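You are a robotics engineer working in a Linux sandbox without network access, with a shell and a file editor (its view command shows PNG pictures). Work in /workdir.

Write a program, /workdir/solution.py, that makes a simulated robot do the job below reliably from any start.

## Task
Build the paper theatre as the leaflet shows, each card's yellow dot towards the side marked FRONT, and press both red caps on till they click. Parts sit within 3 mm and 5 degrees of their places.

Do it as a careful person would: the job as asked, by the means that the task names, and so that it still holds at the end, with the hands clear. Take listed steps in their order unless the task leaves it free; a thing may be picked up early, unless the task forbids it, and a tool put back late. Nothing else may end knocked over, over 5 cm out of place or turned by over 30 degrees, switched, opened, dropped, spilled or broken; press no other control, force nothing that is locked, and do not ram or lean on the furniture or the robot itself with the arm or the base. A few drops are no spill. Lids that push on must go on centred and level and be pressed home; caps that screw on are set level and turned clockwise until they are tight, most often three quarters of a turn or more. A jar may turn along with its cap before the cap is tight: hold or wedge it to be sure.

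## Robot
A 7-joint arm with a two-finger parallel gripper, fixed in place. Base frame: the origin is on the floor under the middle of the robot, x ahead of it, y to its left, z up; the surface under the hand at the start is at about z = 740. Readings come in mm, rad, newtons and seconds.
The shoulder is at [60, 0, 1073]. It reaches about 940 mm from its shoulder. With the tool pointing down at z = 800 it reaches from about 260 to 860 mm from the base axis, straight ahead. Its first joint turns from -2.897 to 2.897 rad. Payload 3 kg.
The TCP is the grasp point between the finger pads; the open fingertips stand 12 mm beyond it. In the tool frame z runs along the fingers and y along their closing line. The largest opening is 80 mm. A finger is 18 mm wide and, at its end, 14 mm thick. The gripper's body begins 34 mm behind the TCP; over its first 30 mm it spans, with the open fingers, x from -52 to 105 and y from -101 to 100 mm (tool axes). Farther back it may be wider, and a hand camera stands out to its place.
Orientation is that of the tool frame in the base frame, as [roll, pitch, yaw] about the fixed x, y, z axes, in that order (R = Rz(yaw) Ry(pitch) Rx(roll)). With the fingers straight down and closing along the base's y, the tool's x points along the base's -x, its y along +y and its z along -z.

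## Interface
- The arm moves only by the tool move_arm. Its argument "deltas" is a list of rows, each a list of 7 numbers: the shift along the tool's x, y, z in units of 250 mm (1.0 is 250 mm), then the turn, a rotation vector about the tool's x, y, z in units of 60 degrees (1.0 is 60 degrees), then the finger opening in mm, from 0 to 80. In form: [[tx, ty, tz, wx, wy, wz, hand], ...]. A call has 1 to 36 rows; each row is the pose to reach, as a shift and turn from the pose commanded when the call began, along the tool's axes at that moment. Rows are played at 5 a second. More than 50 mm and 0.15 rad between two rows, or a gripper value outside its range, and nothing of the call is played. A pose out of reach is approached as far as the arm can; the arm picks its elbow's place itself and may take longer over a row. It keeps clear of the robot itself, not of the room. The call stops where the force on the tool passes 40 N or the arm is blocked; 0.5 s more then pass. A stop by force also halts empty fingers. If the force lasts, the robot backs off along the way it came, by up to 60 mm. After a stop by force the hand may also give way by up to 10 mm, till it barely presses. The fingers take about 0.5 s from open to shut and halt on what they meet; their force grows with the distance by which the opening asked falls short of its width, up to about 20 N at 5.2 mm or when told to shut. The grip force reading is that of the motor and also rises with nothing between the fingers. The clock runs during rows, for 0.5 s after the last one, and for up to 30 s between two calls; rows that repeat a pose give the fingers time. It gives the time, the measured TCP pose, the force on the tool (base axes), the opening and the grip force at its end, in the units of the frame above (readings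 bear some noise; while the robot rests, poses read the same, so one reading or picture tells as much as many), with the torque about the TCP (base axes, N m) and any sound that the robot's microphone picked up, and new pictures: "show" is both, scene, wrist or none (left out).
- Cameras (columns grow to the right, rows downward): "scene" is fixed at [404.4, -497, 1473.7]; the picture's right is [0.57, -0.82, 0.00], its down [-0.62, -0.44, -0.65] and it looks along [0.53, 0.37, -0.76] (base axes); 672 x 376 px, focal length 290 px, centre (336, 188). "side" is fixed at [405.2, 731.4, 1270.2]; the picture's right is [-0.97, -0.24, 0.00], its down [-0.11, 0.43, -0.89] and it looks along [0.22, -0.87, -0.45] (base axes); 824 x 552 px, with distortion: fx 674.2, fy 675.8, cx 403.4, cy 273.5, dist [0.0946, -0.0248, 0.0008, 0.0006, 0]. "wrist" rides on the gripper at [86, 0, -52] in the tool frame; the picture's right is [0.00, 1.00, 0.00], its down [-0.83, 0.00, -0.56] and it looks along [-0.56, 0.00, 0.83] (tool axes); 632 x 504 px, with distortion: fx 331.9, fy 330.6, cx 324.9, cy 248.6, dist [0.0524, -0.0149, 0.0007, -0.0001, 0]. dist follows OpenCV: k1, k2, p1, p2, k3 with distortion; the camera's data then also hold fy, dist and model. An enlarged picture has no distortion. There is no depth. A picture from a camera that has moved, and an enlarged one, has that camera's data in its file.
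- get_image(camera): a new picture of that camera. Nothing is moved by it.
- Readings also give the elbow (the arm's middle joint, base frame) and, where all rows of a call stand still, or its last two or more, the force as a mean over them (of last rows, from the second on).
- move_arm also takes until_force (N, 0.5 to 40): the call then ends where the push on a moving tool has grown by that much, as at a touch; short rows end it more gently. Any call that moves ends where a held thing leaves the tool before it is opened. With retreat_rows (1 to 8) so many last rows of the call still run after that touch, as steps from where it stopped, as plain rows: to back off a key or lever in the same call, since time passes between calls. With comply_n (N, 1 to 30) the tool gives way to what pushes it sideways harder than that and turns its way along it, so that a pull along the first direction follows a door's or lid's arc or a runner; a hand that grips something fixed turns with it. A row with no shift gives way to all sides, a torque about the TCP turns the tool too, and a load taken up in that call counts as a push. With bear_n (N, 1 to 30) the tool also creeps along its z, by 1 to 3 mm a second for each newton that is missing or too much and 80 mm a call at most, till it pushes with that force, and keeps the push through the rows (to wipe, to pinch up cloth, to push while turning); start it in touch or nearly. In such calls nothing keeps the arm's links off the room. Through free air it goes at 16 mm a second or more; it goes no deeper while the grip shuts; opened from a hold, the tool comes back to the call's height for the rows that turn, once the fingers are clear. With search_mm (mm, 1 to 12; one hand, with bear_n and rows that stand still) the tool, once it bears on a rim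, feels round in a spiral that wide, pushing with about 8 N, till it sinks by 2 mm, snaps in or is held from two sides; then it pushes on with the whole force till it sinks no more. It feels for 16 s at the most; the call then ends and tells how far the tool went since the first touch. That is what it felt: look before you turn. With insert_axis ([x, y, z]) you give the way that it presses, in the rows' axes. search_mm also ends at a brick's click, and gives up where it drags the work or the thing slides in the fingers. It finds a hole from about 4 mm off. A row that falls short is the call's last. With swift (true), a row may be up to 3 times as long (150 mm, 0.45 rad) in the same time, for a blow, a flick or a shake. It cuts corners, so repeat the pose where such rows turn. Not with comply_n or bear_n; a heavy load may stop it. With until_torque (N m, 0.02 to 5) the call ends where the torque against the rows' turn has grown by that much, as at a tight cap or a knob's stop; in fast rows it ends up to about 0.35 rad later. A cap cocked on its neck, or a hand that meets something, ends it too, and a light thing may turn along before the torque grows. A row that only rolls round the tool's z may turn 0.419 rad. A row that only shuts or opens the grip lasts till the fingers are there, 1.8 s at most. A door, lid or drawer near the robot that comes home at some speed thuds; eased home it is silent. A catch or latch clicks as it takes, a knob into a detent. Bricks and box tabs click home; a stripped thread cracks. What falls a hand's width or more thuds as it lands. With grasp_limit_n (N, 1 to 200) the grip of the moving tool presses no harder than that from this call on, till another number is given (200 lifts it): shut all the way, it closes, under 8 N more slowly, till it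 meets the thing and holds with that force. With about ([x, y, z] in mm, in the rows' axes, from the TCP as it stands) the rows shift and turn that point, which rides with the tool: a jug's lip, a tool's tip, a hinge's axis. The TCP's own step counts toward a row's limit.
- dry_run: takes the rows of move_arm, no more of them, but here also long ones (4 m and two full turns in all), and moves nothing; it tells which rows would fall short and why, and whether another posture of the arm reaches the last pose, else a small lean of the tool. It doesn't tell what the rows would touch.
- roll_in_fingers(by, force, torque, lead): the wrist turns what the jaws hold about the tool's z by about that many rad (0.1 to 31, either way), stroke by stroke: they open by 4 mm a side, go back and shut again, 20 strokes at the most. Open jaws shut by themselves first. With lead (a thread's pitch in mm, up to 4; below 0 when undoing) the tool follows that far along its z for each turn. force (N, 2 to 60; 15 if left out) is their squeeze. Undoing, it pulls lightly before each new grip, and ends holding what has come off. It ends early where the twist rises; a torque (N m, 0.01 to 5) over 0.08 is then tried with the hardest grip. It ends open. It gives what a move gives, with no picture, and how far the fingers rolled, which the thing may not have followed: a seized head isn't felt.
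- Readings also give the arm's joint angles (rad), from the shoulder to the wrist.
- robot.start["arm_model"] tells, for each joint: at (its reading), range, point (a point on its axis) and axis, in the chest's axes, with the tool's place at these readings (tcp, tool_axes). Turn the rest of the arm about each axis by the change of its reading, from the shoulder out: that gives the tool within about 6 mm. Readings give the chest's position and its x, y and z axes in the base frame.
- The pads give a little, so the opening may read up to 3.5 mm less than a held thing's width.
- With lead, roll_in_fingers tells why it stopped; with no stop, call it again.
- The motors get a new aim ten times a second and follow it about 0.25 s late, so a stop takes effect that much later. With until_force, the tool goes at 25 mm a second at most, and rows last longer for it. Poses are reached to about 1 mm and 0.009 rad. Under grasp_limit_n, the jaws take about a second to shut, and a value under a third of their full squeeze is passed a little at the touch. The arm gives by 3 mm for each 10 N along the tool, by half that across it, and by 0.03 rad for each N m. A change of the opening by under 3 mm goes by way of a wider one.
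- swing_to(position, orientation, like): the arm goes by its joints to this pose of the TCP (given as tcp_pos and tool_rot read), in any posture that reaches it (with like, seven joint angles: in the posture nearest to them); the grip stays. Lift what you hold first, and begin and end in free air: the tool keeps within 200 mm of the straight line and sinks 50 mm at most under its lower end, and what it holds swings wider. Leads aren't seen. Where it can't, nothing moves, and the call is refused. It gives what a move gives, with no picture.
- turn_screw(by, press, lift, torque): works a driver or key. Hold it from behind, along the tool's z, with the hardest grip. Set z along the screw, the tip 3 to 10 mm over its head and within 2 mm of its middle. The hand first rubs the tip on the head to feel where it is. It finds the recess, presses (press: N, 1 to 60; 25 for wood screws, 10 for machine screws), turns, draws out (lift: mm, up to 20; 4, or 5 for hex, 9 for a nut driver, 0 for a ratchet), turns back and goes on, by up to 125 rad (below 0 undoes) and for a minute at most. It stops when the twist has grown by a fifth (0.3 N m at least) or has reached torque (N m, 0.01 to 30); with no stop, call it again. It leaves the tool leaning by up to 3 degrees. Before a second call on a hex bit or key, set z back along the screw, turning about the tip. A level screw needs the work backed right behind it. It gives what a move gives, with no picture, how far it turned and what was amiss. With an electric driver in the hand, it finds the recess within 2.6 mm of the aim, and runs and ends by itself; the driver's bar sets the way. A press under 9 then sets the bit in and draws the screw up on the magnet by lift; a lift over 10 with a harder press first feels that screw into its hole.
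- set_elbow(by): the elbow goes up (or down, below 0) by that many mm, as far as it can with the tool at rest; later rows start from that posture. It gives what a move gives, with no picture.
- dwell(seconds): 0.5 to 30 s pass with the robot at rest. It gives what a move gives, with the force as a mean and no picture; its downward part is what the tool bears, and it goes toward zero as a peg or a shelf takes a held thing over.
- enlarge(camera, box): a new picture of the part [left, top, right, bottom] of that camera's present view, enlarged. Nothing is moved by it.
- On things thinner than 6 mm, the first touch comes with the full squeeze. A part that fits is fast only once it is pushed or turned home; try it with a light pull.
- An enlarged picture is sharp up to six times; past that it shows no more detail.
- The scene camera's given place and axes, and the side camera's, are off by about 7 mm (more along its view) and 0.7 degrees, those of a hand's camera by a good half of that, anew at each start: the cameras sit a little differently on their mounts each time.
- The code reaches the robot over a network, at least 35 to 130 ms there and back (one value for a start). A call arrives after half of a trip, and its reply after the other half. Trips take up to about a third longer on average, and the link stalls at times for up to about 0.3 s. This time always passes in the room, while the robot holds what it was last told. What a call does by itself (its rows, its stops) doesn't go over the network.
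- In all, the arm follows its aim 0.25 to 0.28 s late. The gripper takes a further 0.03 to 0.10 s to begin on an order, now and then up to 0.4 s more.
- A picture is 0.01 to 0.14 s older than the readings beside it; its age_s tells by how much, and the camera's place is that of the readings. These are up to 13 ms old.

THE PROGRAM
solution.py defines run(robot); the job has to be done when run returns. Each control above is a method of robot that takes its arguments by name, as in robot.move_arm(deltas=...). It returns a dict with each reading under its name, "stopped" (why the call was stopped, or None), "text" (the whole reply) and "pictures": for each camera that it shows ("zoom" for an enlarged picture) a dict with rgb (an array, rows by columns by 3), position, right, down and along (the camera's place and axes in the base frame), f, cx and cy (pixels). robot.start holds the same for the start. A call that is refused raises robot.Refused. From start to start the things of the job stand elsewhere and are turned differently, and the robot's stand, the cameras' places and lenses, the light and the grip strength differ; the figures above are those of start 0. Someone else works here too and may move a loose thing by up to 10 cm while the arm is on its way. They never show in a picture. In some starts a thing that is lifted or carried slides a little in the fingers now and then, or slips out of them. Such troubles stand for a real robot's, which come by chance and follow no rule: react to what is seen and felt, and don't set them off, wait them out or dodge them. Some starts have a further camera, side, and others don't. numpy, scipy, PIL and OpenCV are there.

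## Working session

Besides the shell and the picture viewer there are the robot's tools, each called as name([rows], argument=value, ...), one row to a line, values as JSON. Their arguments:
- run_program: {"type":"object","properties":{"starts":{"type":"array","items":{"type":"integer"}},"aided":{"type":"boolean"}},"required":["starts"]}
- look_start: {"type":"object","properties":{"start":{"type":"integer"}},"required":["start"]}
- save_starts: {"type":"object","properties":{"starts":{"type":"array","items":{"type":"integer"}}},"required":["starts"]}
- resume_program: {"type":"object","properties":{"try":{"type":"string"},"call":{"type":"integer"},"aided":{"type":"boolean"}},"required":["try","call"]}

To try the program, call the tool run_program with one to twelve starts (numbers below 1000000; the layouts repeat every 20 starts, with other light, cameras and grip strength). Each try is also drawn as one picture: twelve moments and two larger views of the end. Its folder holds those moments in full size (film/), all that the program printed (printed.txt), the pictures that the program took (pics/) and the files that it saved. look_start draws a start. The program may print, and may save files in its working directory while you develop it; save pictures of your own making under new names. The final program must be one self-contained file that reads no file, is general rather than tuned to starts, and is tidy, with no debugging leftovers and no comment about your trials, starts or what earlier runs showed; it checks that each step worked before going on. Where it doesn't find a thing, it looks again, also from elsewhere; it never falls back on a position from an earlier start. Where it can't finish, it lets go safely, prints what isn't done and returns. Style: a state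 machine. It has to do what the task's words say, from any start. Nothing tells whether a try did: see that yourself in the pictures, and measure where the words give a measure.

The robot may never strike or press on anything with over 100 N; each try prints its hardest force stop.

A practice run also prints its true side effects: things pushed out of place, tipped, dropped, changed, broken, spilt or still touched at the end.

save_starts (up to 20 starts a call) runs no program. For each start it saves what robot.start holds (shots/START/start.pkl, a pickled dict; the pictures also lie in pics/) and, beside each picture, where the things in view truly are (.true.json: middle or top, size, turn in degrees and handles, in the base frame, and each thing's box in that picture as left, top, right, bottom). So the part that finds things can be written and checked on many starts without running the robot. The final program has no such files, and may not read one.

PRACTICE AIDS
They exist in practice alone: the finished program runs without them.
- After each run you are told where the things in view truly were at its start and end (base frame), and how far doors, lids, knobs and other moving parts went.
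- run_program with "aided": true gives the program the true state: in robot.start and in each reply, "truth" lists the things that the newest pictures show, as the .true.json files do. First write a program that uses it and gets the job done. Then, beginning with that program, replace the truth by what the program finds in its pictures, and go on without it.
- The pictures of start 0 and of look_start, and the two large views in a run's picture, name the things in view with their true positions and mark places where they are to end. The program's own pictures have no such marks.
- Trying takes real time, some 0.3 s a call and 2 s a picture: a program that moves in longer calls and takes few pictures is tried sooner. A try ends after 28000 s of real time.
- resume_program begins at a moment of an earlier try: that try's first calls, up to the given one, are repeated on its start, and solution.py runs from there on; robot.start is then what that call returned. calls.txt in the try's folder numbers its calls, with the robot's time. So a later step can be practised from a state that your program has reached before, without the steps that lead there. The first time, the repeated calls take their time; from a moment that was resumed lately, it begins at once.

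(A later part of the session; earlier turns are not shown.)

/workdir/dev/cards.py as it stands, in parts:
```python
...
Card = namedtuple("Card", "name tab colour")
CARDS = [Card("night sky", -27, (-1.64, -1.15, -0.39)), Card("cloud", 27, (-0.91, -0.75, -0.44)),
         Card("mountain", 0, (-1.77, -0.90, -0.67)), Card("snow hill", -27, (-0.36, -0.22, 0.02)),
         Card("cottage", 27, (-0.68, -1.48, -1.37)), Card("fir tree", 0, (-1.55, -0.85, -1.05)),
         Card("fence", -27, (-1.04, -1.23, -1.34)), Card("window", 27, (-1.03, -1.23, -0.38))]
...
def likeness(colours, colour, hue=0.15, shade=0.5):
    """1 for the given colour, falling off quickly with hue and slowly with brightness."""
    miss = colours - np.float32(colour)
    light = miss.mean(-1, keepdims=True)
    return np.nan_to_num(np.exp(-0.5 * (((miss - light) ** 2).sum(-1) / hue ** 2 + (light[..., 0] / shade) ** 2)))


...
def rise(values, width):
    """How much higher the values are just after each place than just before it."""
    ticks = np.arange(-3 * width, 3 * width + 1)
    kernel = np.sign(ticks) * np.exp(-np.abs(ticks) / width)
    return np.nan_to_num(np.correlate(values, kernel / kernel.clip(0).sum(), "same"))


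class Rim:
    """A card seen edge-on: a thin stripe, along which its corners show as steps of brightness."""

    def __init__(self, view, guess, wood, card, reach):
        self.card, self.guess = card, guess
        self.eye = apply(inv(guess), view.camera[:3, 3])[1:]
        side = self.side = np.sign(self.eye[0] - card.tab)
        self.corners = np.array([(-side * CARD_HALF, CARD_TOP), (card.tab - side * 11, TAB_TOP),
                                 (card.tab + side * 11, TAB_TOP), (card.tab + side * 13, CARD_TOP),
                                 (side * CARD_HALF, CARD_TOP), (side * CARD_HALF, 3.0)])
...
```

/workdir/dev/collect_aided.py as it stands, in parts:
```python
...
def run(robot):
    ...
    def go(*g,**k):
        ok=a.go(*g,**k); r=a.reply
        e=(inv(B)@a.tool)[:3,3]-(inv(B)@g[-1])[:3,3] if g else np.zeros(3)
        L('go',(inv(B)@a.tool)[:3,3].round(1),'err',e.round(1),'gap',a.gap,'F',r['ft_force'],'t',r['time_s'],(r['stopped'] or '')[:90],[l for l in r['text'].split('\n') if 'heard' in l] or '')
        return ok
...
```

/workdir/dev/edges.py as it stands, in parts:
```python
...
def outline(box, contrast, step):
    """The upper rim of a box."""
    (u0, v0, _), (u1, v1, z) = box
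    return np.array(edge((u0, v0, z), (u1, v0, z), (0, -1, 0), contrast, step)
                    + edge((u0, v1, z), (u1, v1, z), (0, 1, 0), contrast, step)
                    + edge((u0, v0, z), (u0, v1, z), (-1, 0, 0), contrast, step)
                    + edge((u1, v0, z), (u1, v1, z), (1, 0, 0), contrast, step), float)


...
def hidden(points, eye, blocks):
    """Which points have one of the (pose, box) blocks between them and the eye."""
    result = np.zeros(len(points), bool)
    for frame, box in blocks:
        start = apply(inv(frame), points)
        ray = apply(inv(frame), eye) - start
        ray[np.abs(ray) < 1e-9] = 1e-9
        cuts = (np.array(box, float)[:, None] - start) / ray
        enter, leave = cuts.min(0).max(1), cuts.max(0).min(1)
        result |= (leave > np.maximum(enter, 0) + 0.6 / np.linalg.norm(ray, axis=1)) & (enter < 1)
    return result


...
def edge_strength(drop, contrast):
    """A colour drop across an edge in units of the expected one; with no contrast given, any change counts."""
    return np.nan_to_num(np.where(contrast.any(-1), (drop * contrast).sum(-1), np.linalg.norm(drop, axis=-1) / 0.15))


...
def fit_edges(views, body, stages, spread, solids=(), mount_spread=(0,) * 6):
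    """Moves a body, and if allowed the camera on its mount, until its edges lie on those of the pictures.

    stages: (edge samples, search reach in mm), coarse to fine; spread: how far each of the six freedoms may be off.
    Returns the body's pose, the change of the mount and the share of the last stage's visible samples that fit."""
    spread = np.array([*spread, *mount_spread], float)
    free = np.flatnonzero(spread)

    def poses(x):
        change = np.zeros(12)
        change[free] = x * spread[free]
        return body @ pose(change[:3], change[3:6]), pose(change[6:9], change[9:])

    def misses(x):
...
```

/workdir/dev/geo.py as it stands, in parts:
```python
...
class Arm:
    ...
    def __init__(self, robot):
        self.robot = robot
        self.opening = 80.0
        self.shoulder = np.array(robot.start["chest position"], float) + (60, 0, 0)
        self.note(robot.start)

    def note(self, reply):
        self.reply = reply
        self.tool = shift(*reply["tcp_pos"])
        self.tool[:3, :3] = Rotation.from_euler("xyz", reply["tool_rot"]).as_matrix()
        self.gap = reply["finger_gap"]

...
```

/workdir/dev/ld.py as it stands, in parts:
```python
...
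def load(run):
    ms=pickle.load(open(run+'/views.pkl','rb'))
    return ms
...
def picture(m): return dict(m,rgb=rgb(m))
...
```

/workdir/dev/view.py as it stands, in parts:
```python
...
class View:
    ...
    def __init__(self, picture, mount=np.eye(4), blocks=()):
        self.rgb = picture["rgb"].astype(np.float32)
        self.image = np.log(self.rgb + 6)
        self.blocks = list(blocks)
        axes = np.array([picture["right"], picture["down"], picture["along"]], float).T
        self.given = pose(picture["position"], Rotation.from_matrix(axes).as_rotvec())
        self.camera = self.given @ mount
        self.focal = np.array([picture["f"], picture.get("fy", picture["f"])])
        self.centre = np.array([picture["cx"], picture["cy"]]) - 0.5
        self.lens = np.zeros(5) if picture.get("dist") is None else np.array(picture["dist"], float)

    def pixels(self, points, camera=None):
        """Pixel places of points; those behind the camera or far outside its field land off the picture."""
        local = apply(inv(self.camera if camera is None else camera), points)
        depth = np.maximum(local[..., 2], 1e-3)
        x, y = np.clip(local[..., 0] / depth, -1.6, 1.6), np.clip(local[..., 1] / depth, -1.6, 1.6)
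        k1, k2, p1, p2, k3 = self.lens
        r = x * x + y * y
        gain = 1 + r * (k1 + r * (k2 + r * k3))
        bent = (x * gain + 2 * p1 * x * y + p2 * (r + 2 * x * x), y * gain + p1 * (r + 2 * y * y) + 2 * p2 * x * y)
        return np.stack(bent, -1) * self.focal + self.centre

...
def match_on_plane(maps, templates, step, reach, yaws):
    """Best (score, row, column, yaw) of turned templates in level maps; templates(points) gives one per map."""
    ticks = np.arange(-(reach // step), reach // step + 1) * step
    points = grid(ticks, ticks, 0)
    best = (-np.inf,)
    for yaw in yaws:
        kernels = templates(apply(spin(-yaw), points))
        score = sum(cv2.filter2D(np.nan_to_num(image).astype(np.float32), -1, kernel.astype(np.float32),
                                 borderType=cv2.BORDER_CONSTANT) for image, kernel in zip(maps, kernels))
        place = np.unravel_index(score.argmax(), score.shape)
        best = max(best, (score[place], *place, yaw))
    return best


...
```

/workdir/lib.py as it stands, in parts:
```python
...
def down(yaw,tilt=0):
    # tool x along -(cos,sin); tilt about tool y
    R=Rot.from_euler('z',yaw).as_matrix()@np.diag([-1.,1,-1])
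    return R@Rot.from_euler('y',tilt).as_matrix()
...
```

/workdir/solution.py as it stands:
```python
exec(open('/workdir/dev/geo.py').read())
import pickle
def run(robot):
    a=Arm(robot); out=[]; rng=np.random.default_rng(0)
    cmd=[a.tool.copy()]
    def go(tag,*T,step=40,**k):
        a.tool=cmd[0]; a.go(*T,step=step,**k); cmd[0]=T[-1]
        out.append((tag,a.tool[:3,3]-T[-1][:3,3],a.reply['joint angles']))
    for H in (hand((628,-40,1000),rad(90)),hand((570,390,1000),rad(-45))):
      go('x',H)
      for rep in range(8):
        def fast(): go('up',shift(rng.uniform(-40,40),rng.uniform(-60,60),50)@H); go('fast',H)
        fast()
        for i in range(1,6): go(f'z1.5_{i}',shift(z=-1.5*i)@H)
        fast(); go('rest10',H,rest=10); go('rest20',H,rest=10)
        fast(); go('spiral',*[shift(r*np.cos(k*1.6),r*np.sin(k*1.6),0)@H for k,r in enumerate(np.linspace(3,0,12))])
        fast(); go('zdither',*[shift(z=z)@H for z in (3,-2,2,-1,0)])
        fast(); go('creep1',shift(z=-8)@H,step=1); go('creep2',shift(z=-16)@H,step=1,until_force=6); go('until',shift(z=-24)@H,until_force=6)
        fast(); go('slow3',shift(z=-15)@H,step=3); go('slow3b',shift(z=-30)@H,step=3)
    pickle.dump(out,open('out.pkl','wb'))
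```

View /workdir/pics/m.png

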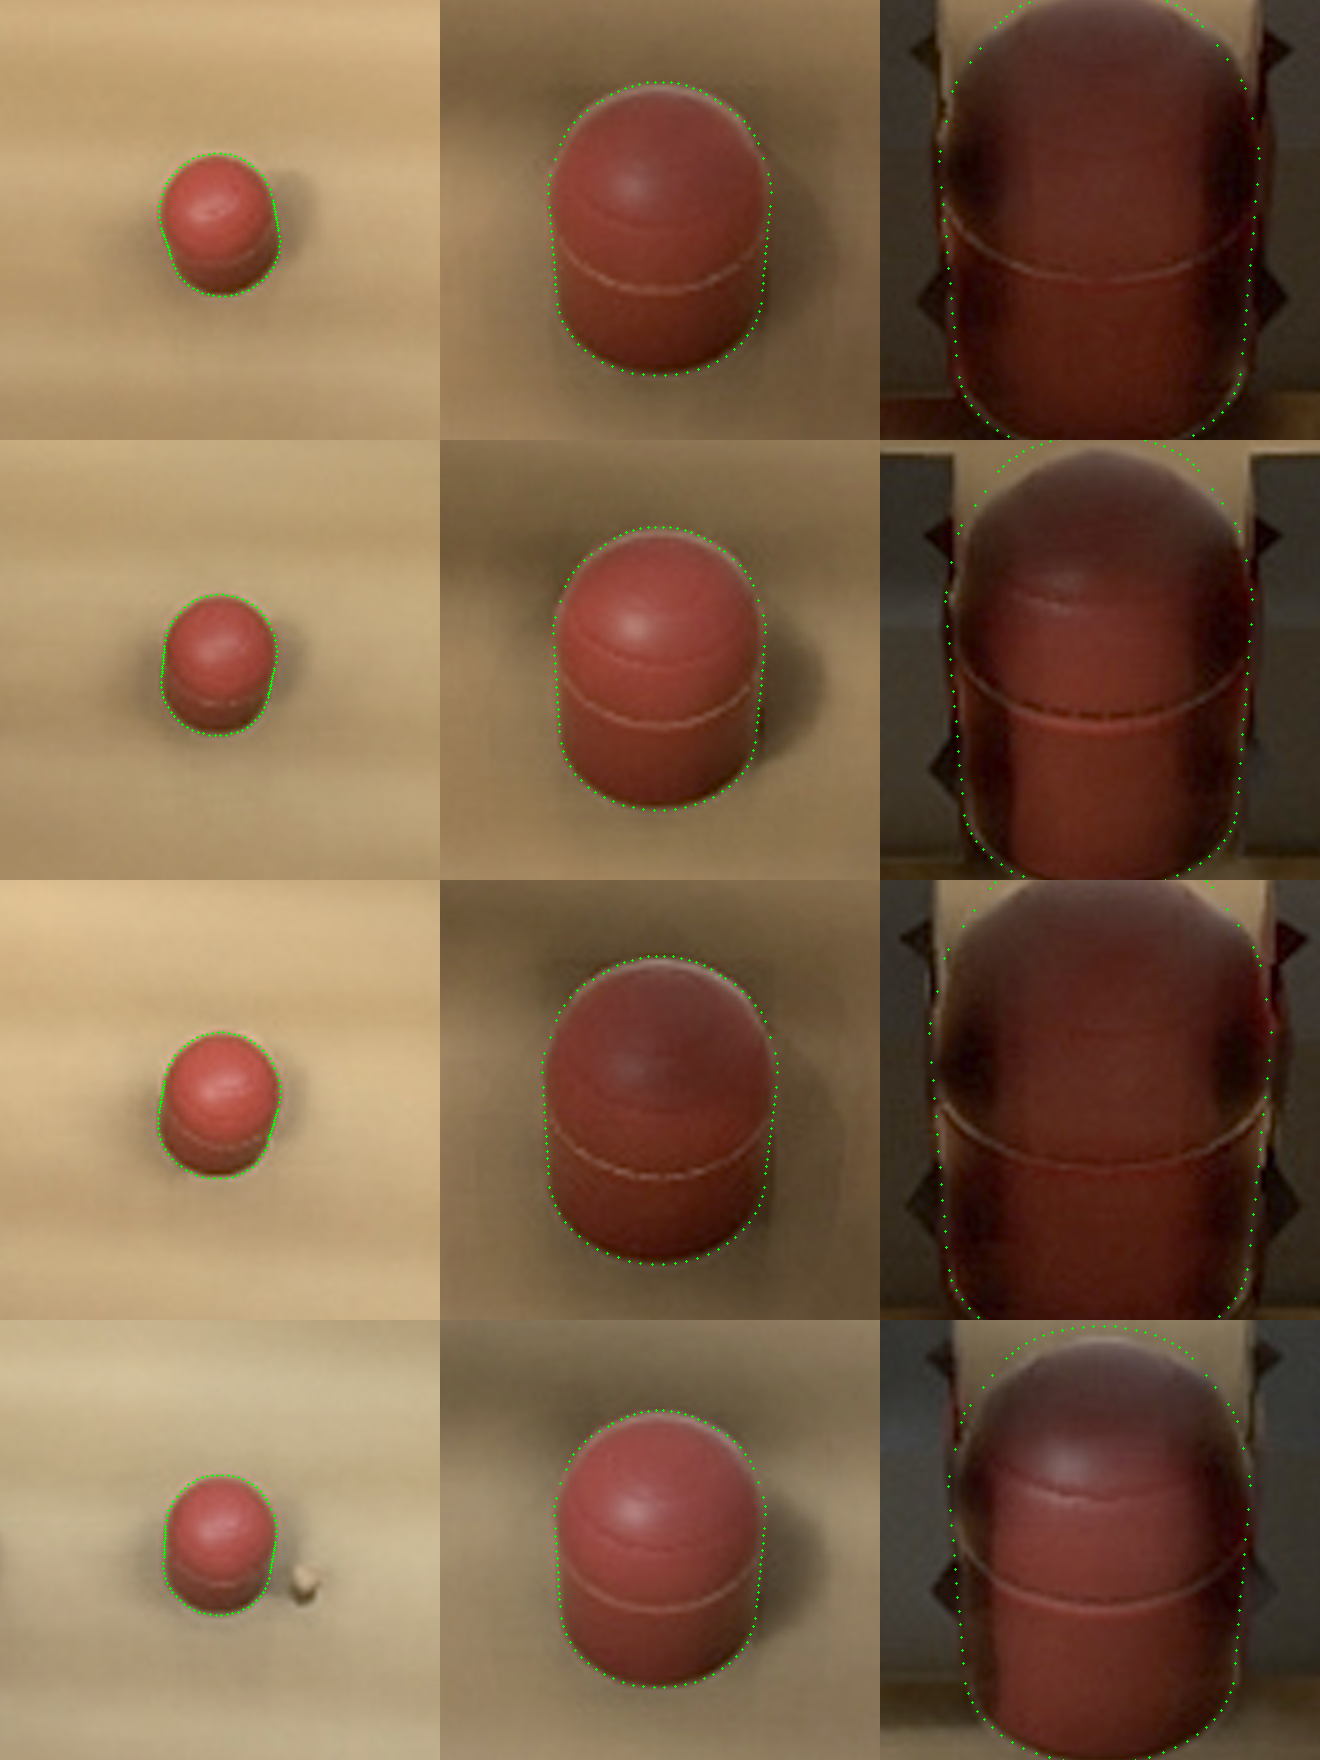

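```bash
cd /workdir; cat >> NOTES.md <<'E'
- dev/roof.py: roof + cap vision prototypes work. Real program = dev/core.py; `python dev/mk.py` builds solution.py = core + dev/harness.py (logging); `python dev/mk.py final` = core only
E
cat > dev/core.py <<'E'
"""Builds the paper theatre: eight cards into their slots, the roof over the pins, a cap pressed on each pin.

Lengths are in mm. Poses are 4x4 matrices. The board's frame has its origin on the board under the middle of
the case, u (x) away from the side marked FRONT, v (y) to the left and z up. A part's origin is under its middle.
"""
import itertools
from collections import namedtuple

import cv2
import numpy as np
from scipy.optimize import least_squares
from scipy.spatial.transform import Rotation

inv, norm, rad = np.linalg.inv, np.linalg.norm, np.radians

# ------------------------------------------------------------------------------------------------ the kit

BOARD_TOP = 749.0
BOARD = ((-110, -370, -9), (170, 370, 0))
MAT = ((-98, -110, 0), (158, 110, 0))
CASE_HALF, WALL_IN, WALL_OUT, WALL_TOP, FLOOR = 58.0, 55.7, 66.0, 120.0, 14.0
TOOTH_IN, TOOTH_TOP, TOOTH_HALF, PITCH = 50.5, 118.9, 2.8, 13.0
PIN_V, PIN_TOP = 61.0, 137.0
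CARD_HALF, CARD_TOP, TAB_TOP, DOT_HEIGHT = 55.0, 88.0, 104.0, 96.0
ROOF = ((-58, -70, 0), (58, 70, 6))
ROOF_WINDOW = ((12, 5, 0), (50, 47, 6))
ROOF_HANDLE = ((-7, -24, 6), (7, 24, 24))
CAP_PROFILE = [(9, 0), (9, 14), (8.3, 16.3), (6.4, 18.2), (3.4, 19.5)]

# The leaflet's order, from the back: name, place of the tab seen from the front, log colour relative to the wood.
CARDS = [("night sky", -27, (-1.64, -1.15, -0.39)), ("cloud", 27, (-0.91, -0.75, -0.44)),
         ("mountain", 0, (-1.77, -0.90, -0.67)), ("snow hill", -27, (-0.36, -0.22, 0.02)),
         ("cottage", 27, (-0.68, -1.48, -1.37)), ("fir tree", 0, (-1.55, -0.85, -1.05)),
         ("fence", -27, (-1.04, -1.23, -1.34)), ("window", 27, (-1.03, -1.23, -0.38))]
YELLOW = (-0.44, -0.48, -1.28)
GREEN, RED, WARM = np.array([(-1.0, 1, 0), (1, -1, 0), (1, 0, -1)])
LIGHT = np.ones(3) / 3


def block(u, v, half_u, half_v, top, bottom=0.0):
    return (u - half_u, v - half_v, bottom), (u + half_u, v + half_v, top)


CASE_SOLIDS = [block(0, 0, CASE_HALF, WALL_OUT, FLOOR - 0.5)] + [
    block(0, side * (inner + WALL_OUT) / 2, CASE_HALF, (WALL_OUT - inner) / 2, top)
    for side in (1, -1) for inner, top in ((WALL_IN, WALL_TOP - 0.5), (TOOTH_IN, TOOTH_TOP - 3))]
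ROOF_SOLIDS = [ROOF_HANDLE] + [block(*bar, 5.9, 0.1) for bar in (
    (54, 0, 4, 70), (0, 0, 12, 70), (-54, 0, 4, 70), (0, 58.5, 58, 11.5), (0, 0, 58, 5), (0, -58.5, 58, 11.5))]
PINS = [block(0, side * PIN_V, 6, 6, PIN_TOP) for side in (1, -1)]
PEGS = [block(90, v, 3, 3, 7) for v in (170, 235)]
HOLDERS = [(u, v) for u in (10, -75) for v in (-300, -165, 165, 300)]
LEAFLET = ((190, -300, 0), (400, 300, 280))
GROUND = block(0, 0, 2000, 2000, -1, -100)

# ------------------------------------------------------------------------------------------------ geometry


def pose(position=(0, 0, 0), turn=(0, 0, 0)):
    """A pose from a position and a rotation vector."""
    matrix = np.eye(4)
    matrix[:3, :3] = Rotation.from_rotvec(turn).as_matrix()
    matrix[:3, 3] = position
    return matrix


def shift(x=0.0, y=0.0, z=0.0):
    return pose((x, y, z))


def spin(angle):
    return pose(turn=(0, 0, angle))


def apply(matrix, points):
    return np.asarray(points, float) @ matrix[:3, :3].T + matrix[:3, 3]


def turn_of(matrix):
    return Rotation.from_matrix(matrix[:3, :3]).as_rotvec()


def distance(one, other):
    return norm(one[:3, 3] - other[:3, 3])


def wrap(angle):
    return (angle + np.pi) % (2 * np.pi) - np.pi


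def hand(position, heading=0.0, lean=0.0):
    """The tool pointing down, its camera looking along `heading`; a positive lean raises the camera (degrees)."""
    return shift(*position) @ spin(rad(heading)) @ pose(turn=(0, np.pi + rad(lean), 0))


def heading_of(tool):
    return np.arctan2(-tool[0, 1], tool[1, 1])


def grid(*axes):
    """All points with these coordinates; single numbers add no dimension."""
    return np.stack(np.meshgrid(*axes, indexing="ij"), -1).squeeze().astype(float)


def inside(points, box, margin=0.0):
    """Which points lie in the box, seen from above."""
    low, high = np.array(box, float)[:, :2]
    return ((points[..., :2] >= low - margin) & (points[..., :2] <= high + margin)).all(-1)


def clearance(points, boxes):
    """The least distance between the points and the boxes, negative where they overlap."""
    return min(np.maximum(low - points, points - high).max(1).min() for low, high in np.array(boxes, float))


def hidden(points, eye, blocks):
    """Which points have one of the (pose, box) blocks between them and the eye."""
    result = np.zeros(len(points), bool)
    for frame, box in blocks:
        start = apply(inv(frame), points)
        ray = apply(inv(frame), eye) - start
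        ray[np.abs(ray) < 1e-9] = 1e-9
        cuts = (np.array(box, float)[:, None] - start) / ray
        enter, leave = cuts.min(0).max(1), cuts.max(0).min(1)
        result |= (leave > np.maximum(enter, 0) + 0.6 / norm(ray, axis=1)) & (enter < 1)
    return result

# ------------------------------------------------------------------------------------------------ edge models
# An edge sample is four vectors: its place, its direction, its outward side and the colour drop that shows it.


def edge(start, end, outward, contrast, step):
    start, end = np.array(start, float), np.array(end, float)
    length = norm(end - start)
    count = max(1, int((length - 1.5) / step))
    places = (0.75 + (np.arange(count) + 0.5) * (length - 1.5) / count) / length
    return [[start + (end - start) * place, (end - start) / length, outward, contrast] for place in places]


def mirrored(samples, us=(1, -1)):
    """The samples together with their mirror images in the upright middle planes."""
    return np.concatenate([np.array(samples, float) * [flip, flip, flip, (1, 1, 1)]
                           for flip in itertools.product(us, (1, -1), (1,))])


def outline(box, contrast, step):
    """The upper rim of a box."""
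    (u0, v0, _), (u1, v1, z) = box
    return np.array(edge((u0, v0, z), (u1, v0, z), (0, -1, 0), contrast, step)
                    + edge((u0, v1, z), (u1, v1, z), (0, 1, 0), contrast, step)
                    + edge((u0, v0, z), (u0, v1, z), (-1, 0, 0), contrast, step)
                    + edge((u1, v0, z), (u1, v1, z), (1, 0, 0), contrast, step), float)


def case_edges():
    """The case's outline against the mat, and the lit tops of its walls and teeth."""
    on_mat, lit, end = -GREEN / 0.2, LIGHT / 0.15, CASE_HALF
    samples = edge((end, 0, FLOOR), (end, 48, FLOOR), (1, 0, 0), on_mat, 4)
    samples += edge((end, TOOTH_IN, 15), (end, TOOTH_IN, 114), (1, 0, 0), on_mat, 5)
    samples += edge((end, WALL_OUT, 15), (end, WALL_OUT, 114), (0, 1, 0), on_mat, 5)
    for contrast in (on_mat, lit):
        samples += edge((0, WALL_OUT, WALL_TOP), (end, WALL_OUT, WALL_TOP), (0, 1, 0), contrast, 3)
        samples += edge((end, WALL_IN, WALL_TOP), (end, WALL_OUT, WALL_TOP), (1, 0, 0), contrast, 2)
    for slot in (np.arange(4) + 0.5) * PITCH:
        samples += edge((slot - 3, WALL_IN, WALL_TOP), (slot + 3, WALL_IN, WALL_TOP), (0, -1, 0), lit, 1.5)
        for side in (1, -1):
            u = slot + side * (PITCH / 2 - TOOTH_HALF)
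            samples += edge((u, TOOTH_IN, TOOTH_TOP), (u, WALL_IN, TOOTH_TOP), (-side, 0, 0), lit, 1.5)
        u = slot + PITCH / 2 - TOOTH_HALF
        samples += edge((u, TOOTH_IN, TOOTH_TOP), (u + 2 * TOOTH_HALF, TOOTH_IN, TOOTH_TOP), (0, -1, 0), lit, 1.5)
    return mirrored(samples)


def pad_edges(gap):
    """The outline of the black finger pads, in the tool's frame."""
    inner, outer, dark = gap / 2 + 1, gap / 2 + 9.5, -LIGHT / 0.35
    return mirrored(edge((9, outer, -5), (9, outer, 8), (0, 1, 0), dark, 1)
                    + edge((9, inner, 9.45), (9, outer, 9.45), (0, 0, 1), dark, 1)
                    + edge((-9, inner, -5.65), (-9, outer - 1, -5.65), (0, 0, -1), dark, 1), us=(1,))


def roof_edges(eye):
    """The rims of the roof, its windows and its holes that show from `eye`; its walls are darker than its top."""
    lit = LIGHT / 0.07
    hole = [[(3.6 * cos, PIN_V + 3.6 * sin, 6), (-sin, cos, 0), (-cos, -sin, 0), lit]
            for cos, sin in ((np.cos(a), np.sin(a)) for a in rad(np.arange(-82.5, 90, 15)))]
    upper = np.concatenate([outline(ROOF, lit, 5), mirrored(outline(ROOF_WINDOW, lit, 4) * [[1], [1], [-1], [1]])])
    wall_shows = ((eye - upper[:, 0]) * upper[:, 2]).sum(1) > 0
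    upper[~wall_shows, 3] = 0
    lower = upper[wall_shows] * [(1, 1, 0), (1, 1, 1), (1, 1, 1), (0, 0, 0)]
    samples = np.concatenate([upper, lower, mirrored(hole)])
    return samples[~hidden(samples[:, 0], eye, [(np.eye(4), box) for box in ROOF_SOLIDS])]


def cap_edges(eye):
    """The outline of a cap as it shows from `eye`; its glossy dome need not look red."""
    points = np.array([(r * np.cos(a), r * np.sin(a), z) for r, z in CAP_PROFILE for a in rad(np.arange(0, 360, 6))])
    centre = np.array([0, 0, 10.0])
    local = (points - eye) @ np.linalg.svd([centre - eye])[2].T
    ring = points[cv2.convexHull(np.float32(local[:, 1:] / local[:, :1]), returnPoints=False).ravel()]
    samples = []
    for start, end in zip(ring, np.roll(ring, -1, 0)):
        outward = np.cross(end - start, start - eye)
        outward *= np.sign(outward @ (start - centre)) / norm(outward)
        samples += edge(start, end, outward, RED / 0.2 * (start[2] < 15), 1)
    return np.array(samples, float)


BOARD_EDGES = np.concatenate([outline(MAT, GREEN / 0.2, 8), outline(BOARD, WARM / 0.2, 14)])
CASE_EDGES = case_edges()
ALL_EDGES = np.concatenate([BOARD_EDGES, CASE_EDGES])

# ------------------------------------------------------------------------------------------------ pictures


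class View:
    """One picture, in log colours, with its camera and the (pose, box) blocks known to stand in its way."""

    def __init__(self, picture):
        self.rgb = picture["rgb"].astype(np.float32)
        self.image = np.log(self.rgb + 6)
        axes = np.array([picture["right"], picture["down"], picture["along"]], float).T
        self.camera = pose(picture["position"], Rotation.from_matrix(axes).as_rotvec())
        self.focal = np.array([picture["f"], picture.get("fy", picture["f"])])
        self.centre = np.array([picture["cx"], picture["cy"]]) - 0.5
        self.lens = np.zeros(5) if picture.get("dist") is None else np.array(picture["dist"], float)
        self.blocks, self.tool, self.gap = [], None, None

    def eye(self, frame):
        """Where the camera is in that frame."""
        return apply(inv(frame), self.camera[:3, 3])

    def pixels(self, points, mount=np.eye(4)):
        """Pixel places of points; those behind the camera or far outside its field land off the picture."""
        local = apply(inv(self.camera @ mount), points)
        depth = np.maximum(local[..., 2], 1e-3)
        x, y = np.clip(local[..., 0] / depth, -1.6, 1.6), np.clip(local[..., 1] / depth, -1.6, 1.6)
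        k1, k2, p1, p2, k3 = self.lens
        r = x * x + y * y
        gain = 1 + r * (k1 + r * (k2 + r * k3))
        bent = (x * gain + 2 * p1 * x * y + p2 * (r + 2 * x * x), y * gain + p1 * (r + 2 * y * y) + 2 * p2 * x * y)
        return np.stack(bent, -1) * self.focal + self.centre

    def colours(self, points):
        return read(self.image, self.pixels(points))


def read(image, pixels):
    """Colours at pixel places, NaN outside the picture."""
    flat = pixels.reshape(-1, 2).astype(np.float32)
    padded = np.resize(flat, (len(flat) // 1024 + 1, 1024, 2))
    values = cv2.remap(image, padded, None, cv2.INTER_LINEAR, borderValue=(np.nan,) * 3)
    return values.reshape(-1, 3)[:len(flat)].reshape(pixels.shape[:-1] + (3,))


def likeness(colours, colour, hue=0.15, shade=0.5):
    """1 for the given colour, falling off quickly with hue and slowly with brightness."""
    miss = colours - np.float32(colour)
    light = miss.mean(-1, keepdims=True)
    return np.nan_to_num(np.exp(-0.5 * (((miss - light) ** 2).sum(-1) / hue ** 2 + (light[..., 0] / shade) ** 2)))


def match_on_plane(maps, templates, step, reach, yaws):
    """Best (score, row, column, yaw) of turned templates in level maps; templates(points) gives one per map."""
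    ticks = np.arange(-(reach // step), reach // step + 1) * step
    best = (-np.inf,)
    for yaw in yaws:
        kernels = templates(apply(spin(-yaw), grid(ticks, ticks, 0)))
        score = sum(cv2.filter2D(np.float32(np.nan_to_num(image)), -1, np.float32(kernel), borderType=cv2.BORDER_CONSTANT)
                    for image, kernel in zip(maps, kernels))
        place = np.unravel_index(score.argmax(), score.shape)
        best = max(best, (score[place], *place, yaw))
    return best


def spot_board(view):
    """A score (about 1 when it is in view) and the rough pose of the wooden board with its green mat."""
    xs, ys = np.arange(-300, 1100, 5.0), np.arange(-1000, 1000, 5.0)
    cast = np.median((view.image - (view.image @ LIGHT)[..., None]).reshape(-1, 3), 0)
    colours = view.colours(grid(xs, ys, BOARD_TOP)) - cast
    maps = [np.clip((colours @ WARM - 0.15) / 0.25, 0, 1), np.clip((colours @ GREEN - 0.08) / 0.12, 0, 1)]
    middle = np.mean(MAT, 0)

    def templates(points):
        points = points + middle
        mat, board = inside(points, MAT), inside(points, BOARD)
        regions = ((board & ~mat, inside(points, BOARD, 25) & ~board), (mat, inside(points, MAT, 25) & ~mat))
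        return [plus / plus.sum() - minus / minus.sum() for plus, minus in regions]

    yaw = match_on_plane(maps, templates, 5.0, 430, rad(np.arange(0, 180, 3)))[3]
    score, row, column, yaw = match_on_plane(maps, templates, 5.0, 430, yaw + rad(np.arange(-2, 2.1, 0.5)))
    if np.cos(yaw - np.arctan2(ys[column], xs[row])) < 0:
        yaw -= np.pi
    return score, shift(xs[row], ys[column], BOARD_TOP) @ spin(yaw) @ shift(*-middle)


def edge_strength(drop, contrast):
    """A colour drop across an edge in units of the expected one; with no contrast given, any change counts."""
    return np.nan_to_num(np.where(contrast.any(-1), (drop * contrast).sum(-1), norm(drop, axis=-1) / 0.15))


Trace = namedtuple("Trace", "view places normals targets scales visible")


def trace_edges(view, mount, body, samples, reach, blocks):
    """Looks across each visible edge sample of a body for its colour drop within `reach` mm."""
    camera = view.camera @ mount
    pixels = view.pixels(apply(body, samples[:, 0]), mount)
    seen = (pixels > 6).all(1) & (pixels < np.array(view.rgb.shape[1::-1]) - 7).all(1)
    seen &= ~hidden(apply(body, samples[:, 0]), camera[:3, 3], blocks)
    (places, along, outward, contrast), pixels = samples[seen].transpose(1, 0, 2), pixels[seen]
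    if not seen.any():
        return Trace(view, places, pixels, np.zeros(0), np.zeros(0), 0)
    tangents, outs = (view.pixels(apply(body, places + 0.1 * way), mount) - pixels for way in (along, outward))
    tangents /= norm(tangents, axis=1, keepdims=True) + 1e-9
    normals = tangents[:, ::-1] * (1, -1)
    normals *= np.sign((outs * normals).sum(1, keepdims=True))
    scales = apply(inv(camera) @ body, places)[:, 2] / view.focal[0]
    span = max(2, int(reach / np.median(scales)))
    ticks = np.arange(-span - 3, span + 4.0)
    lines = pixels[:, None] + ticks[:, None] * normals[:, None]
    profile = np.mean([read(view.rgb, lines + k * tangents[:, None]) for k in (-1.5, -0.5, 0.5, 1.5)], 0)
    slope = cv2.GaussianBlur(np.nan_to_num(norm(np.gradient(profile, axis=1), axis=2)), (5, 1), 0.8)
    level = np.log(profile + 6)
    drop = edge_strength((level[:, :-6] + level[:, 1:-5] - level[:, 5:-1] - level[:, 6:]) / 2, contrast[:, None])
    before, middle, after = slope[:, 2:-4], slope[:, 3:-3], slope[:, 4:-2]
    valid = (middle >= before) & (middle > after) & (middle > 1.5) & (drop > 1)
    score = valid * np.minimum(drop, 4) * np.sqrt(middle) * np.exp(-0.5 * (ticks[3:-3] / (0.8 * span)) ** 2)
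    peaks = ticks[3:-3] + 0.5 * (before - after) / np.minimum(before - 2 * middle + after, -1e-6)
    targets = (pixels * normals).sum(1) + peaks[np.arange(len(peaks)), score.argmax(1)]
    found = score.max(1) > 0
    return Trace(view, places[found], normals[found], targets[found], scales[found], len(places))


def fit_edges(views, body, stages, spread, solids=(), mount_spread=(0,) * 6):
    """Moves a body, and if allowed the camera on its mount, until its edges lie on those of the pictures.

    stages: (edge samples, search reach), coarse to fine. spread: how far each of the six freedoms may be off.
    The finger pads tie the mount down. Returns the body's pose, the mount's change and the share of edges that fit.
    """
    spread = np.array([*spread, *mount_spread], float)
    free = np.flatnonzero(spread)

    def poses(x):
        change = np.zeros(12)
        change[free] = x * spread[free]
        return body @ pose(change[:3], change[3:6]), pose(change[6:9], change[9:])

    def misses(x):
        placed, mount = poses(x)
        carried = [(placed, trace) for trace in traces] + [(trace.view.tool, trace) for trace in pads]
        return np.concatenate([((t.view.pixels(apply(frame, t.places), mount) * t.normals).sum(1) - t.targets) * t.scales
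                               for frame, t in carried])

    def costs(x):
        miss = misses(x)
        return np.concatenate([np.sign(miss) * np.sqrt(np.log1p((4 * miss / reach) ** 2)) * reach / 2, x])

    x = np.zeros(len(free))
    for samples, reach in stages:
        placed, mount = poses(x)
        own = [(placed, box) for box in solids]
        traces = [trace_edges(view, mount, placed, samples, reach, own + view.blocks) for view in views]
        pads = [trace_edges(view, mount, view.tool, pad_edges(view.gap), reach, [])
                for view in views if any(mount_spread) and reach < 3]
        x = least_squares(costs, x, max_nfev=15).x
    return *poses(x), (np.abs(misses(x)) < 0.5).sum() / max(30, sum(trace.visible for trace in traces + pads))


def fit_shape(view, edges_from, guesses, spread):
    """The best of several poses of a part, refined, and the share of its edges that fit."""
    middle = guesses[len(guesses) // 2]
    samples = edges_from(view.eye(middle))
    samples = samples[~hidden(apply(middle, samples[:, 0]), view.camera[:3, 3], view.blocks)]
    pairs = samples[:, 0] + np.array([-1.0, 1.0])[:, None, None] * samples[:, 2]
    colours = view.colours(np.array([apply(guess, pairs) for guess in guesses]))
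    best = guesses[np.tanh(edge_strength(colours[:, 0] - colours[:, 1], samples[:, 3]) / 2).sum(1).argmax()]
    samples = edges_from(view.eye(best))
    part, _, support = fit_edges([view], best, [(samples, 1.5), (samples, 1)], spread)
    return part, support


def rise(values, width):
    """How much higher the values are just after each place than just before it."""
    ticks = np.arange(-3 * width, 3 * width + 1)
    kernel = np.sign(ticks) * np.exp(-np.abs(ticks) / width)
    return np.nan_to_num(np.correlate(values, kernel / kernel.clip(0).sum(), "same"))


class Rim:
    """A card seen edge-on: a thin stripe, along which its corners show as steps of brightness."""

    def __init__(self, view, guess, wood, card, reach):
        self.guess, self.card, self.eye = guess, card, view.eye(guess)[1:]
        side = self.side = np.sign(self.eye[0] - card.tab)
        self.corners = np.array([(-side * CARD_HALF, CARD_TOP), (card.tab - side * 11, TAB_TOP),
                                 (card.tab + side * 11, TAB_TOP), (card.tab + side * 13, CARD_TOP),
                                 (side * CARD_HALF, CARD_TOP), (side * CARD_HALF, 3.0)])
        known = self.bearing(self.corners)
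        shown = slice(1, 6 if known[5] > known[4] else 5)
        self.angles = np.arange(known.min() - 0.15, known.max() + 0.2, 0.002)
        ranges = 1 / np.interp(self.angles, known[shown], 1 / norm(self.corners[shown] - self.eye, axis=1))
        across = np.arange(-reach - 2, reach + 2.1, 0.25)
        points = np.broadcast_arrays(across[:, None], self.eye[0] + side * ranges * np.sin(self.angles),
                                     self.eye[1] - ranges * np.cos(self.angles))
        colours = view.colours(apply(guess, np.stack(points, -1))) - wood
        middle = sum(colours[6 + k:len(across) - 10 + k] for k in range(5)) / 5
        apart = np.minimum(*(norm(middle - flank, axis=2) for flank in (colours[:-16], colours[16:])))
        stripes = np.nan_to_num(np.tanh(apart / 0.3)) * likeness(middle, card.colour, 0.25, 1.0)
        strength = stripes[:, (self.angles > known[2]) & (self.angles < known[4])].mean(1)
        lines = np.arange(len(strength))
        near = np.abs(lines - np.convolve(strength, np.ones(5), "same").argmax()) <= 5
        line = round(np.average(lines, weights=near * (strength - strength.max() / 2).clip(1e-6)))
        self.offset, self.strength = across[8 + line], strength[line]
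        self.colours, self.stripe = middle[line], stripes[line]

    def bearing(self, points):
        return np.arctan2(self.side * (points[..., 0] - self.eye[0]), self.eye[1] - points[..., 1])

    def fit(self):
        """The card's pose, which may have sunk and swung in the fingers, and how well it explains the stripe."""
        slope = norm([rise(np.exp(channel), 1) for channel in self.colours.T], axis=0)
        peaks = 1 + np.flatnonzero((slope[1:-1] >= slope[:-2]) & (slope[1:-1] > slope[2:]))
        bumps = np.exp(-0.5 * ((self.angles[:, None] - self.angles[peaks]) / 0.005) ** 2)
        sharp = np.nan_to_num(np.tanh(slope / np.exp(self.colours @ LIGHT) / 0.2))
        brighter = np.tanh(rise(self.colours @ LIGHT, 2) / 0.15)
        begins = 1.5 * sharp * rise(self.stripe + likeness(self.colours, self.card.colour, 0.15, 1.0), 5)

        def cue(values, angle):
            return np.interp(angle, self.angles, (bumps * values[peaks].clip(0)).max(1, initial=0))

        slide, drop, swing = np.meshgrid(np.arange(-3, 3.1, 0.25), np.arange(-4, 11, 0.25),
                                         rad(np.arange(-12, 12.1, 0.2)), indexing="ij")
        pivot = np.array([self.card.tab, TAB_TOP - 4])
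        far, tab_far, tab_near, base, top, bottom = (self.bearing(pivot + np.stack(
            [v * np.cos(swing) - z * np.sin(swing) + slide, v * np.sin(swing) + z * np.cos(swing) - drop], -1))
            for v, z in self.corners - pivot)
        score = (np.where(far < tab_far - 0.015, 0.5 * cue(begins, far), 0.3) + 0.7 * cue(-brighter, tab_far)
                 + 0.5 * cue(brighter, tab_near) + 0.7 * cue(brighter, base)
                 + np.where(bottom > top + 0.015, cue(-brighter, top), 0.5) + cue(-begins, np.maximum(top, bottom)))
        belief = score - 0.1 * slide ** 2 + 0.4 * np.exp(-0.5 * ((drop / 1.5) ** 2 + (swing / rad(1)) ** 2))
        weights = np.exp((belief - belief.max()) / 0.05)
        slide, drop, swing, score = (np.average(values, weights=weights) for values in (slide, drop, swing, score))
        placed = shift(self.offset, pivot[0] + slide, pivot[1] - drop) @ pose(turn=(swing, 0, 0)) @ shift(0, *-pivot)
        return self.guess @ placed, score

# ------------------------------------------------------------------------------------------------ the parts
# Each part can be found on the board, looked at from just over it, measured in the fingers and checked in its seat.
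# These four give its pose in the base frame, or None.


Grip = namedtuple("Grip", "tool width cost")
LEANS = range(-32, 33, 4)


def grip_at(point, tip_height, heading, lean):
    """The tool's pose with its axis through `point` and the lowest corner of its fingertips at `tip_height`."""
    depth = (point[2] - tip_height - 9 * abs(np.sin(rad(lean)))) / np.cos(rad(lean))
    return hand(point, heading, lean) @ shift(z=depth - 12)


class Card:
    mouth, pull, approach, room = WALL_TOP, 120, 28, 11
    solids = [block(0, 0, 2, CARD_HALF, CARD_TOP)]
    viewpoints = [hand((-90, v, 240)) for v in (-230, 230)] + [hand((-130, v, 230), 0, -8) for v in (-200, 0, 200)] + [
        hand((70, v, 280), 180) for v in (-230, 230)]

    def __init__(self, slot, name, tab, colour):
        self.name, self.tab, self.colour = name + " card", tab, colour
        self.seats = [shift((3.5 - slot) * PITCH, 0, FLOOR)]

    def grips(self):
        """By the tab, best with the camera at the tab's end of the card, from where it sees the lower corner."""
        return [Grip(grip_at((0, self.tab, 98), CARD_TOP + 2.3, heading, lean), 2,
                     40 * (heading * self.tab > 0) + 0.3 * abs(lean)) for heading in (90, -90) for lean in LEANS]

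    def obstacles(self, board):
        return CASE_SOLIDS + PINS + [block(u, v, 6, CARD_HALF, TAB_TOP) for u, v in HOLDERS], [GROUND]

    def find(self, view, board, wood):
        """Finds the card standing with its yellow dot towards the camera."""
        places = grid(np.arange(-110, 170.0), np.arange(-370, 370.0), DOT_HEIGHT)
        yellow = likeness(view.colours(apply(board, places)) - wood, YELLOW, 0.25, 0.7)
        dots = places[yellow > 0.4]
        facing = np.sign(dots[:, :1, None] - view.eye(board)[0])

        def share(spots):
            points = dots[:, None] + [(0, 0, z - DOT_HEIGHT) for _, z in spots] + facing * [(0, v, 0) for v, _ in spots]
            return likeness(view.colours(apply(board, points)) - wood, self.colour, 0.15, 0.7).mean(1)

        if not len(dots):
            return None
        tab = share([(v, z) for v in (-7, 7) for z in (91, 96, 101)] + [(0, 90), (0, 102)])
        bar = share([(v - self.tab, 84.5) for v in range(-45, 46, 6)])
        scores = np.minimum(tab, bar) - 0.5 * share([(v, 98) for v in (-22, -18, 18, 22)])
        best = scores.argmax()
        if scores[best] < 0.45:
            return None
        weights = yellow * (norm(places - dots[best], axis=2) < 6)
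        u, v, _ = (places * weights[..., None]).sum((0, 1)) / weights.sum()
        return board @ shift(u, v) @ spin(np.pi * (facing[best, 0, 0] < 0)) @ shift(1, -self.tab)

    def confirm(self, view, board, wood, guess):
        rim = Rim(view, guess, wood, self, 5)
        return guess @ shift(rim.offset) if rim.strength > 0.25 else None

    def measure(self, view, wood, guess):
        card, score = Rim(view, guess, wood, self, 2).fit()
        return card if score > 2.2 else None

    def check(self, view, board, wood):
        return self.find(view, board @ shift(z=FLOOR), wood)


class Roof:
    name, mouth, pull, approach, room = "roof", PIN_TOP, 40, 45, 11
    solids = [ROOF]
    seats = [shift(z=WALL_TOP), shift(z=WALL_TOP) @ spin(np.pi)]
    viewpoints = [hand((u, v, z)) for u, z in ((60, 220), (-60, 280)) for v in (-200, 200, -330, 330)]

    def grips(self):
        """By the handle, best by its ends."""
        return [Grip(grip_at((0, 0, 17), 8, heading, lean), 14 if heading % 180 else 48,
                     15 * bool(heading % 180) + abs(lean)) for heading in (0, 90, 180, 270) for lean in LEANS]

    def obstacles(self, board):
        return CASE_SOLIDS + PINS + [block(u, v, 10, 30, 13) for u, v in HOLDERS], [GROUND]

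    def find(self, view, board, wood):
        us, vs = np.arange(-200, 260, 2.0), np.arange(-480, 480, 2.0)
        maps = [np.tanh(slope / 0.06) for slope in np.gradient(view.colours(apply(board, grid(us, vs, 6))) @ LIGHT)]

        def templates(points):
            return np.gradient(1.0 * (inside(points, ROOF) & ~inside(np.abs(points), ROOF_WINDOW)))

        _, row, column, yaw = match_on_plane(maps, templates, 2.0, 94, rad(np.arange(-90, 90, 2.5)))
        return self.confirm(view, board, wood, board @ shift(us[row], vs[column]) @ spin(yaw))

    def confirm(self, view, board, wood, guess):
        steps = (-3, -1.5, 0, 1.5, 3)
        guesses = [guess @ shift(u, v) @ spin(rad(yaw)) for u in steps for v in steps for yaw in (-1, 0, 1)]
        roof, support = fit_shape(view, roof_edges, guesses, (3, 3, 0.5, 0.003, 0.003, 0.05))
        return roof if support > 0.45 else None

    def measure(self, view, wood, guess):
        guesses = [view.tool @ pose((x, 0, z), (0, rad(tilt), 0)) @ inv(view.tool) @ guess
                   for x in (-1.5, 0, 1.5) for z in range(-3, 10) for tilt in np.arange(-12, 12.1, 1.5)]
        roof, support = fit_shape(view, roof_edges, guesses, (2, 2, 3, 0.03, 0.03, 0.02))
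        return roof if support > 0.45 else None

    def check(self, view, board, wood):
        return self.confirm(view, board, wood, board @ self.seats[0])


class Cap:
    mouth, pull, approach, room = PIN_TOP, 40, 35, 7
    solids = [block(0, 0, 9, 9, 20)]
    viewpoints = [hand((u, v, z)) for u, z in ((60, 200), (-60, 280)) for v in (200, -200, 330, -330)]

    def __init__(self, name, side):
        self.name, self.others = name, []
        self.seats = [shift(0, side * PIN_V, WALL_TOP + ROOF[1][2]) @ spin(rad(yaw)) for yaw in range(0, 360, 30)]

    def grips(self):
        return [Grip(grip_at((0, 0, 12), 3.5, heading, lean), 18, abs(lean))
                for heading in range(0, 360, 15) for lean in LEANS]

    def obstacles(self, board):
        small = [block(*apply(inv(board), other[:3, 3])[:2], 9, 9, 20) for other in self.others]
        small += PEGS + [block(u, v, 10, 30, 13) for u, v in HOLDERS]
        small += [block(0, 0, 7, 24, WALL_TOP + 24), block(0, 0, 58, 70, WALL_TOP + 5), GROUND]
        return small + [block(0, side * PIN_V, 9, 9, WALL_TOP + 27) for side in (1, -1)], small

    def find(self, view, board, wood):
        """Finds the upright caps on the board and picks the one nearest to the case."""
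        places = grid(np.arange(-200, 260, 1.5), np.arange(-480, 480, 1.5), 10)
        red = np.nan_to_num((view.colours(apply(board, places)) - wood) @ RED) > 0.45
        red &= ~hidden(places.reshape(-1, 3), view.eye(board), [(np.eye(4), block(0, 0, 62, 74, 150))]).reshape(red.shape)
        _, _, stats, centres = cv2.connectedComponentsWithStats(red.astype(np.uint8))
        caps = [self.confirm(view, board, wood, board @ shift(*places[0, 0, :2] + 1.5 * centre[::-1]))
                for centre, area in zip(centres, stats[:, cv2.CC_STAT_AREA] * 1.5 ** 2) if 180 < area < 1200]
        caps = sorted((cap for cap in caps if cap is not None), key=lambda cap: distance(cap, board))
        self.others = caps[1:]
        return caps[0] if caps else None

    def confirm(self, view, board, wood, guess):
        guesses = [guess @ shift(u, v) for u in range(-4, 5) for v in range(-4, 5)]
        cap, support = fit_shape(view, cap_edges, guesses, (3, 3, 0, 0, 0, 0))
        return cap if support > 0.55 else None

    def measure(self, view, wood, guess):
        guesses = [guess @ shift(z=-drop) for drop in np.arange(-4, 9, 0.5)]
        cap, support = fit_shape(view, cap_edges, guesses, (0.15, 0.15, 3, 0, 0, 0))
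        return cap if support > 0.3 else None

    def check(self, view, board, wood):
        return self.confirm(view, board, wood, board @ self.seats[0])

# ------------------------------------------------------------------------------------------------ the arm


class Setback(Exception):
    """A step did not work out."""


class Arm:
    """Straight moves of the tool. `tool` is its pose as read, `aim` the pose that the motors were last told."""

    REACH = 703.0
    BODY = np.concatenate([grid(np.linspace(-52, 105, 17), np.linspace(-101, 101, 22), (-34, -64)).reshape(-1, 3),
                           grid((-65, 0, 65), (-65, 0, 65), (-120, -170, -220)).reshape(-1, 3)])

    def __init__(self, robot):
        self.robot = robot
        self.shoulder = np.array(robot.start["chest position"], float) + (60, 0, 0)
        self.opening, self.sounds = 80.0, ""
        self.note(robot.start)
        self.aim, self.doubt = self.tool, 1.0

    def note(self, reply):
        self.reply, self.gap = reply, reply["finger_gap"]
        self.tool = pose(reply["tcp_pos"], Rotation.from_euler("xyz", reply["tool_rot"]).as_rotvec())
        self.sounds += " ".join(line for line in reply["text"].splitlines() if "heard" in line)

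    def stretch(self, tool):
        """How far the wrist has to be from the shoulder for this tool pose."""
        way = apply(tool, (0, 0, -207)) - self.shoulder
        along = way @ tool[:3, 2]
        return np.hypot(along, np.sqrt(way @ way - along ** 2) - 88)

    def twist(self, tool):
        """How far the last joint is from the middle of its range for this tool pose."""
        return wrap(heading_of(tool) - np.arctan2(tool[1, 3], tool[0, 3]) - rad(47))

    def reaches(self, tool):
        return self.stretch(tool) < self.REACH and abs(self.twist(tool)) < rad(150)

    def drawn_in(self, tool):
        """The pose, drawn towards the shoulder as far as it takes to reach it with ease."""
        way = (self.shoulder - tool[:3, 3]) * (1, 1, 0)
        for part in np.arange(0, 0.6, 0.01):
            if self.stretch(shift(*way * part) @ tool) < self.REACH - 10:
                break
        return shift(*way * part) @ tool

    def steps(self, start, goal, step):
        """Poses on the straight way to the goal, turning the way round that the last joint allows."""
        swing = self.twist(goal) - self.twist(start)
        swing += wrap(heading_of(goal) - heading_of(start) - swing)
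        tilt = turn_of(inv(spin(swing) @ start) @ goal)
        way = goal[:3, 3] - start[:3, 3]
        count = int(max(norm(way) / step, (abs(swing) + norm(tilt)) / min(0.13, step / 150))) + 1
        for part in np.arange(1, count + 1) / count:
            tool = spin(swing * part) @ start @ pose(turn=tilt * part)
            tool[:3, 3] = start[:3, 3] + way * part
            yield tool

    def go(self, *goals, step=35.0, rest=0, **options):
        """Moves through the goals, `step` mm a row. False if the move was stopped."""
        path = [self.aim]
        for goal in goals:
            path += self.steps(path[-1], goal, step)
        path = path[1:] + path[-1:] * rest
        while path:
            moves = itertools.takewhile(lambda move: norm(turn_of(move)) < 2.8, (inv(self.aim) @ tool for tool in path[:36]))
            rows = [[*(move[:3, 3] / 250).tolist(), *(turn_of(move) / rad(60)).tolist(), self.opening] for move in moves]
            self.note(self.robot.move_arm(deltas=rows, **options))
            self.aim, path = path[len(rows) - 1], path[len(rows):]
            if self.reply["stopped"] or distance(self.aim, self.tool) > 8:
                self.aim, self.doubt = self.tool, 4.0
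                return False
        if goals:
            self.track(0.15 + 0.02 * step)
        return True

    def track(self, variance):
        """Draws the aim towards the reading, which scatters about it with this variance."""
        gain = self.doubt / (self.doubt + variance)
        miss = inv(self.aim) @ self.tool
        self.aim = self.aim @ pose(miss[:3, 3] * gain, turn_of(miss) * gain)
        self.doubt = self.doubt * (1 - gain) + 0.01

    def move(self, *goals, **options):
        """A move that is expected to meet nothing."""
        if not self.go(*goals, **options):
            raise Setback(f"the arm was stopped: {self.reply['stopped'] or 'it fell short'}")

    def set_fingers(self, opening):
        self.opening = float(opening)
        self.go(rest=3)

# ------------------------------------------------------------------------------------------------ the job


class Builder:
    """The state machine: each state is a method that returns the next one."""

    CLEAR = 165.0
    OVERVIEW = hand((-30, 0, 290), 0, 10)
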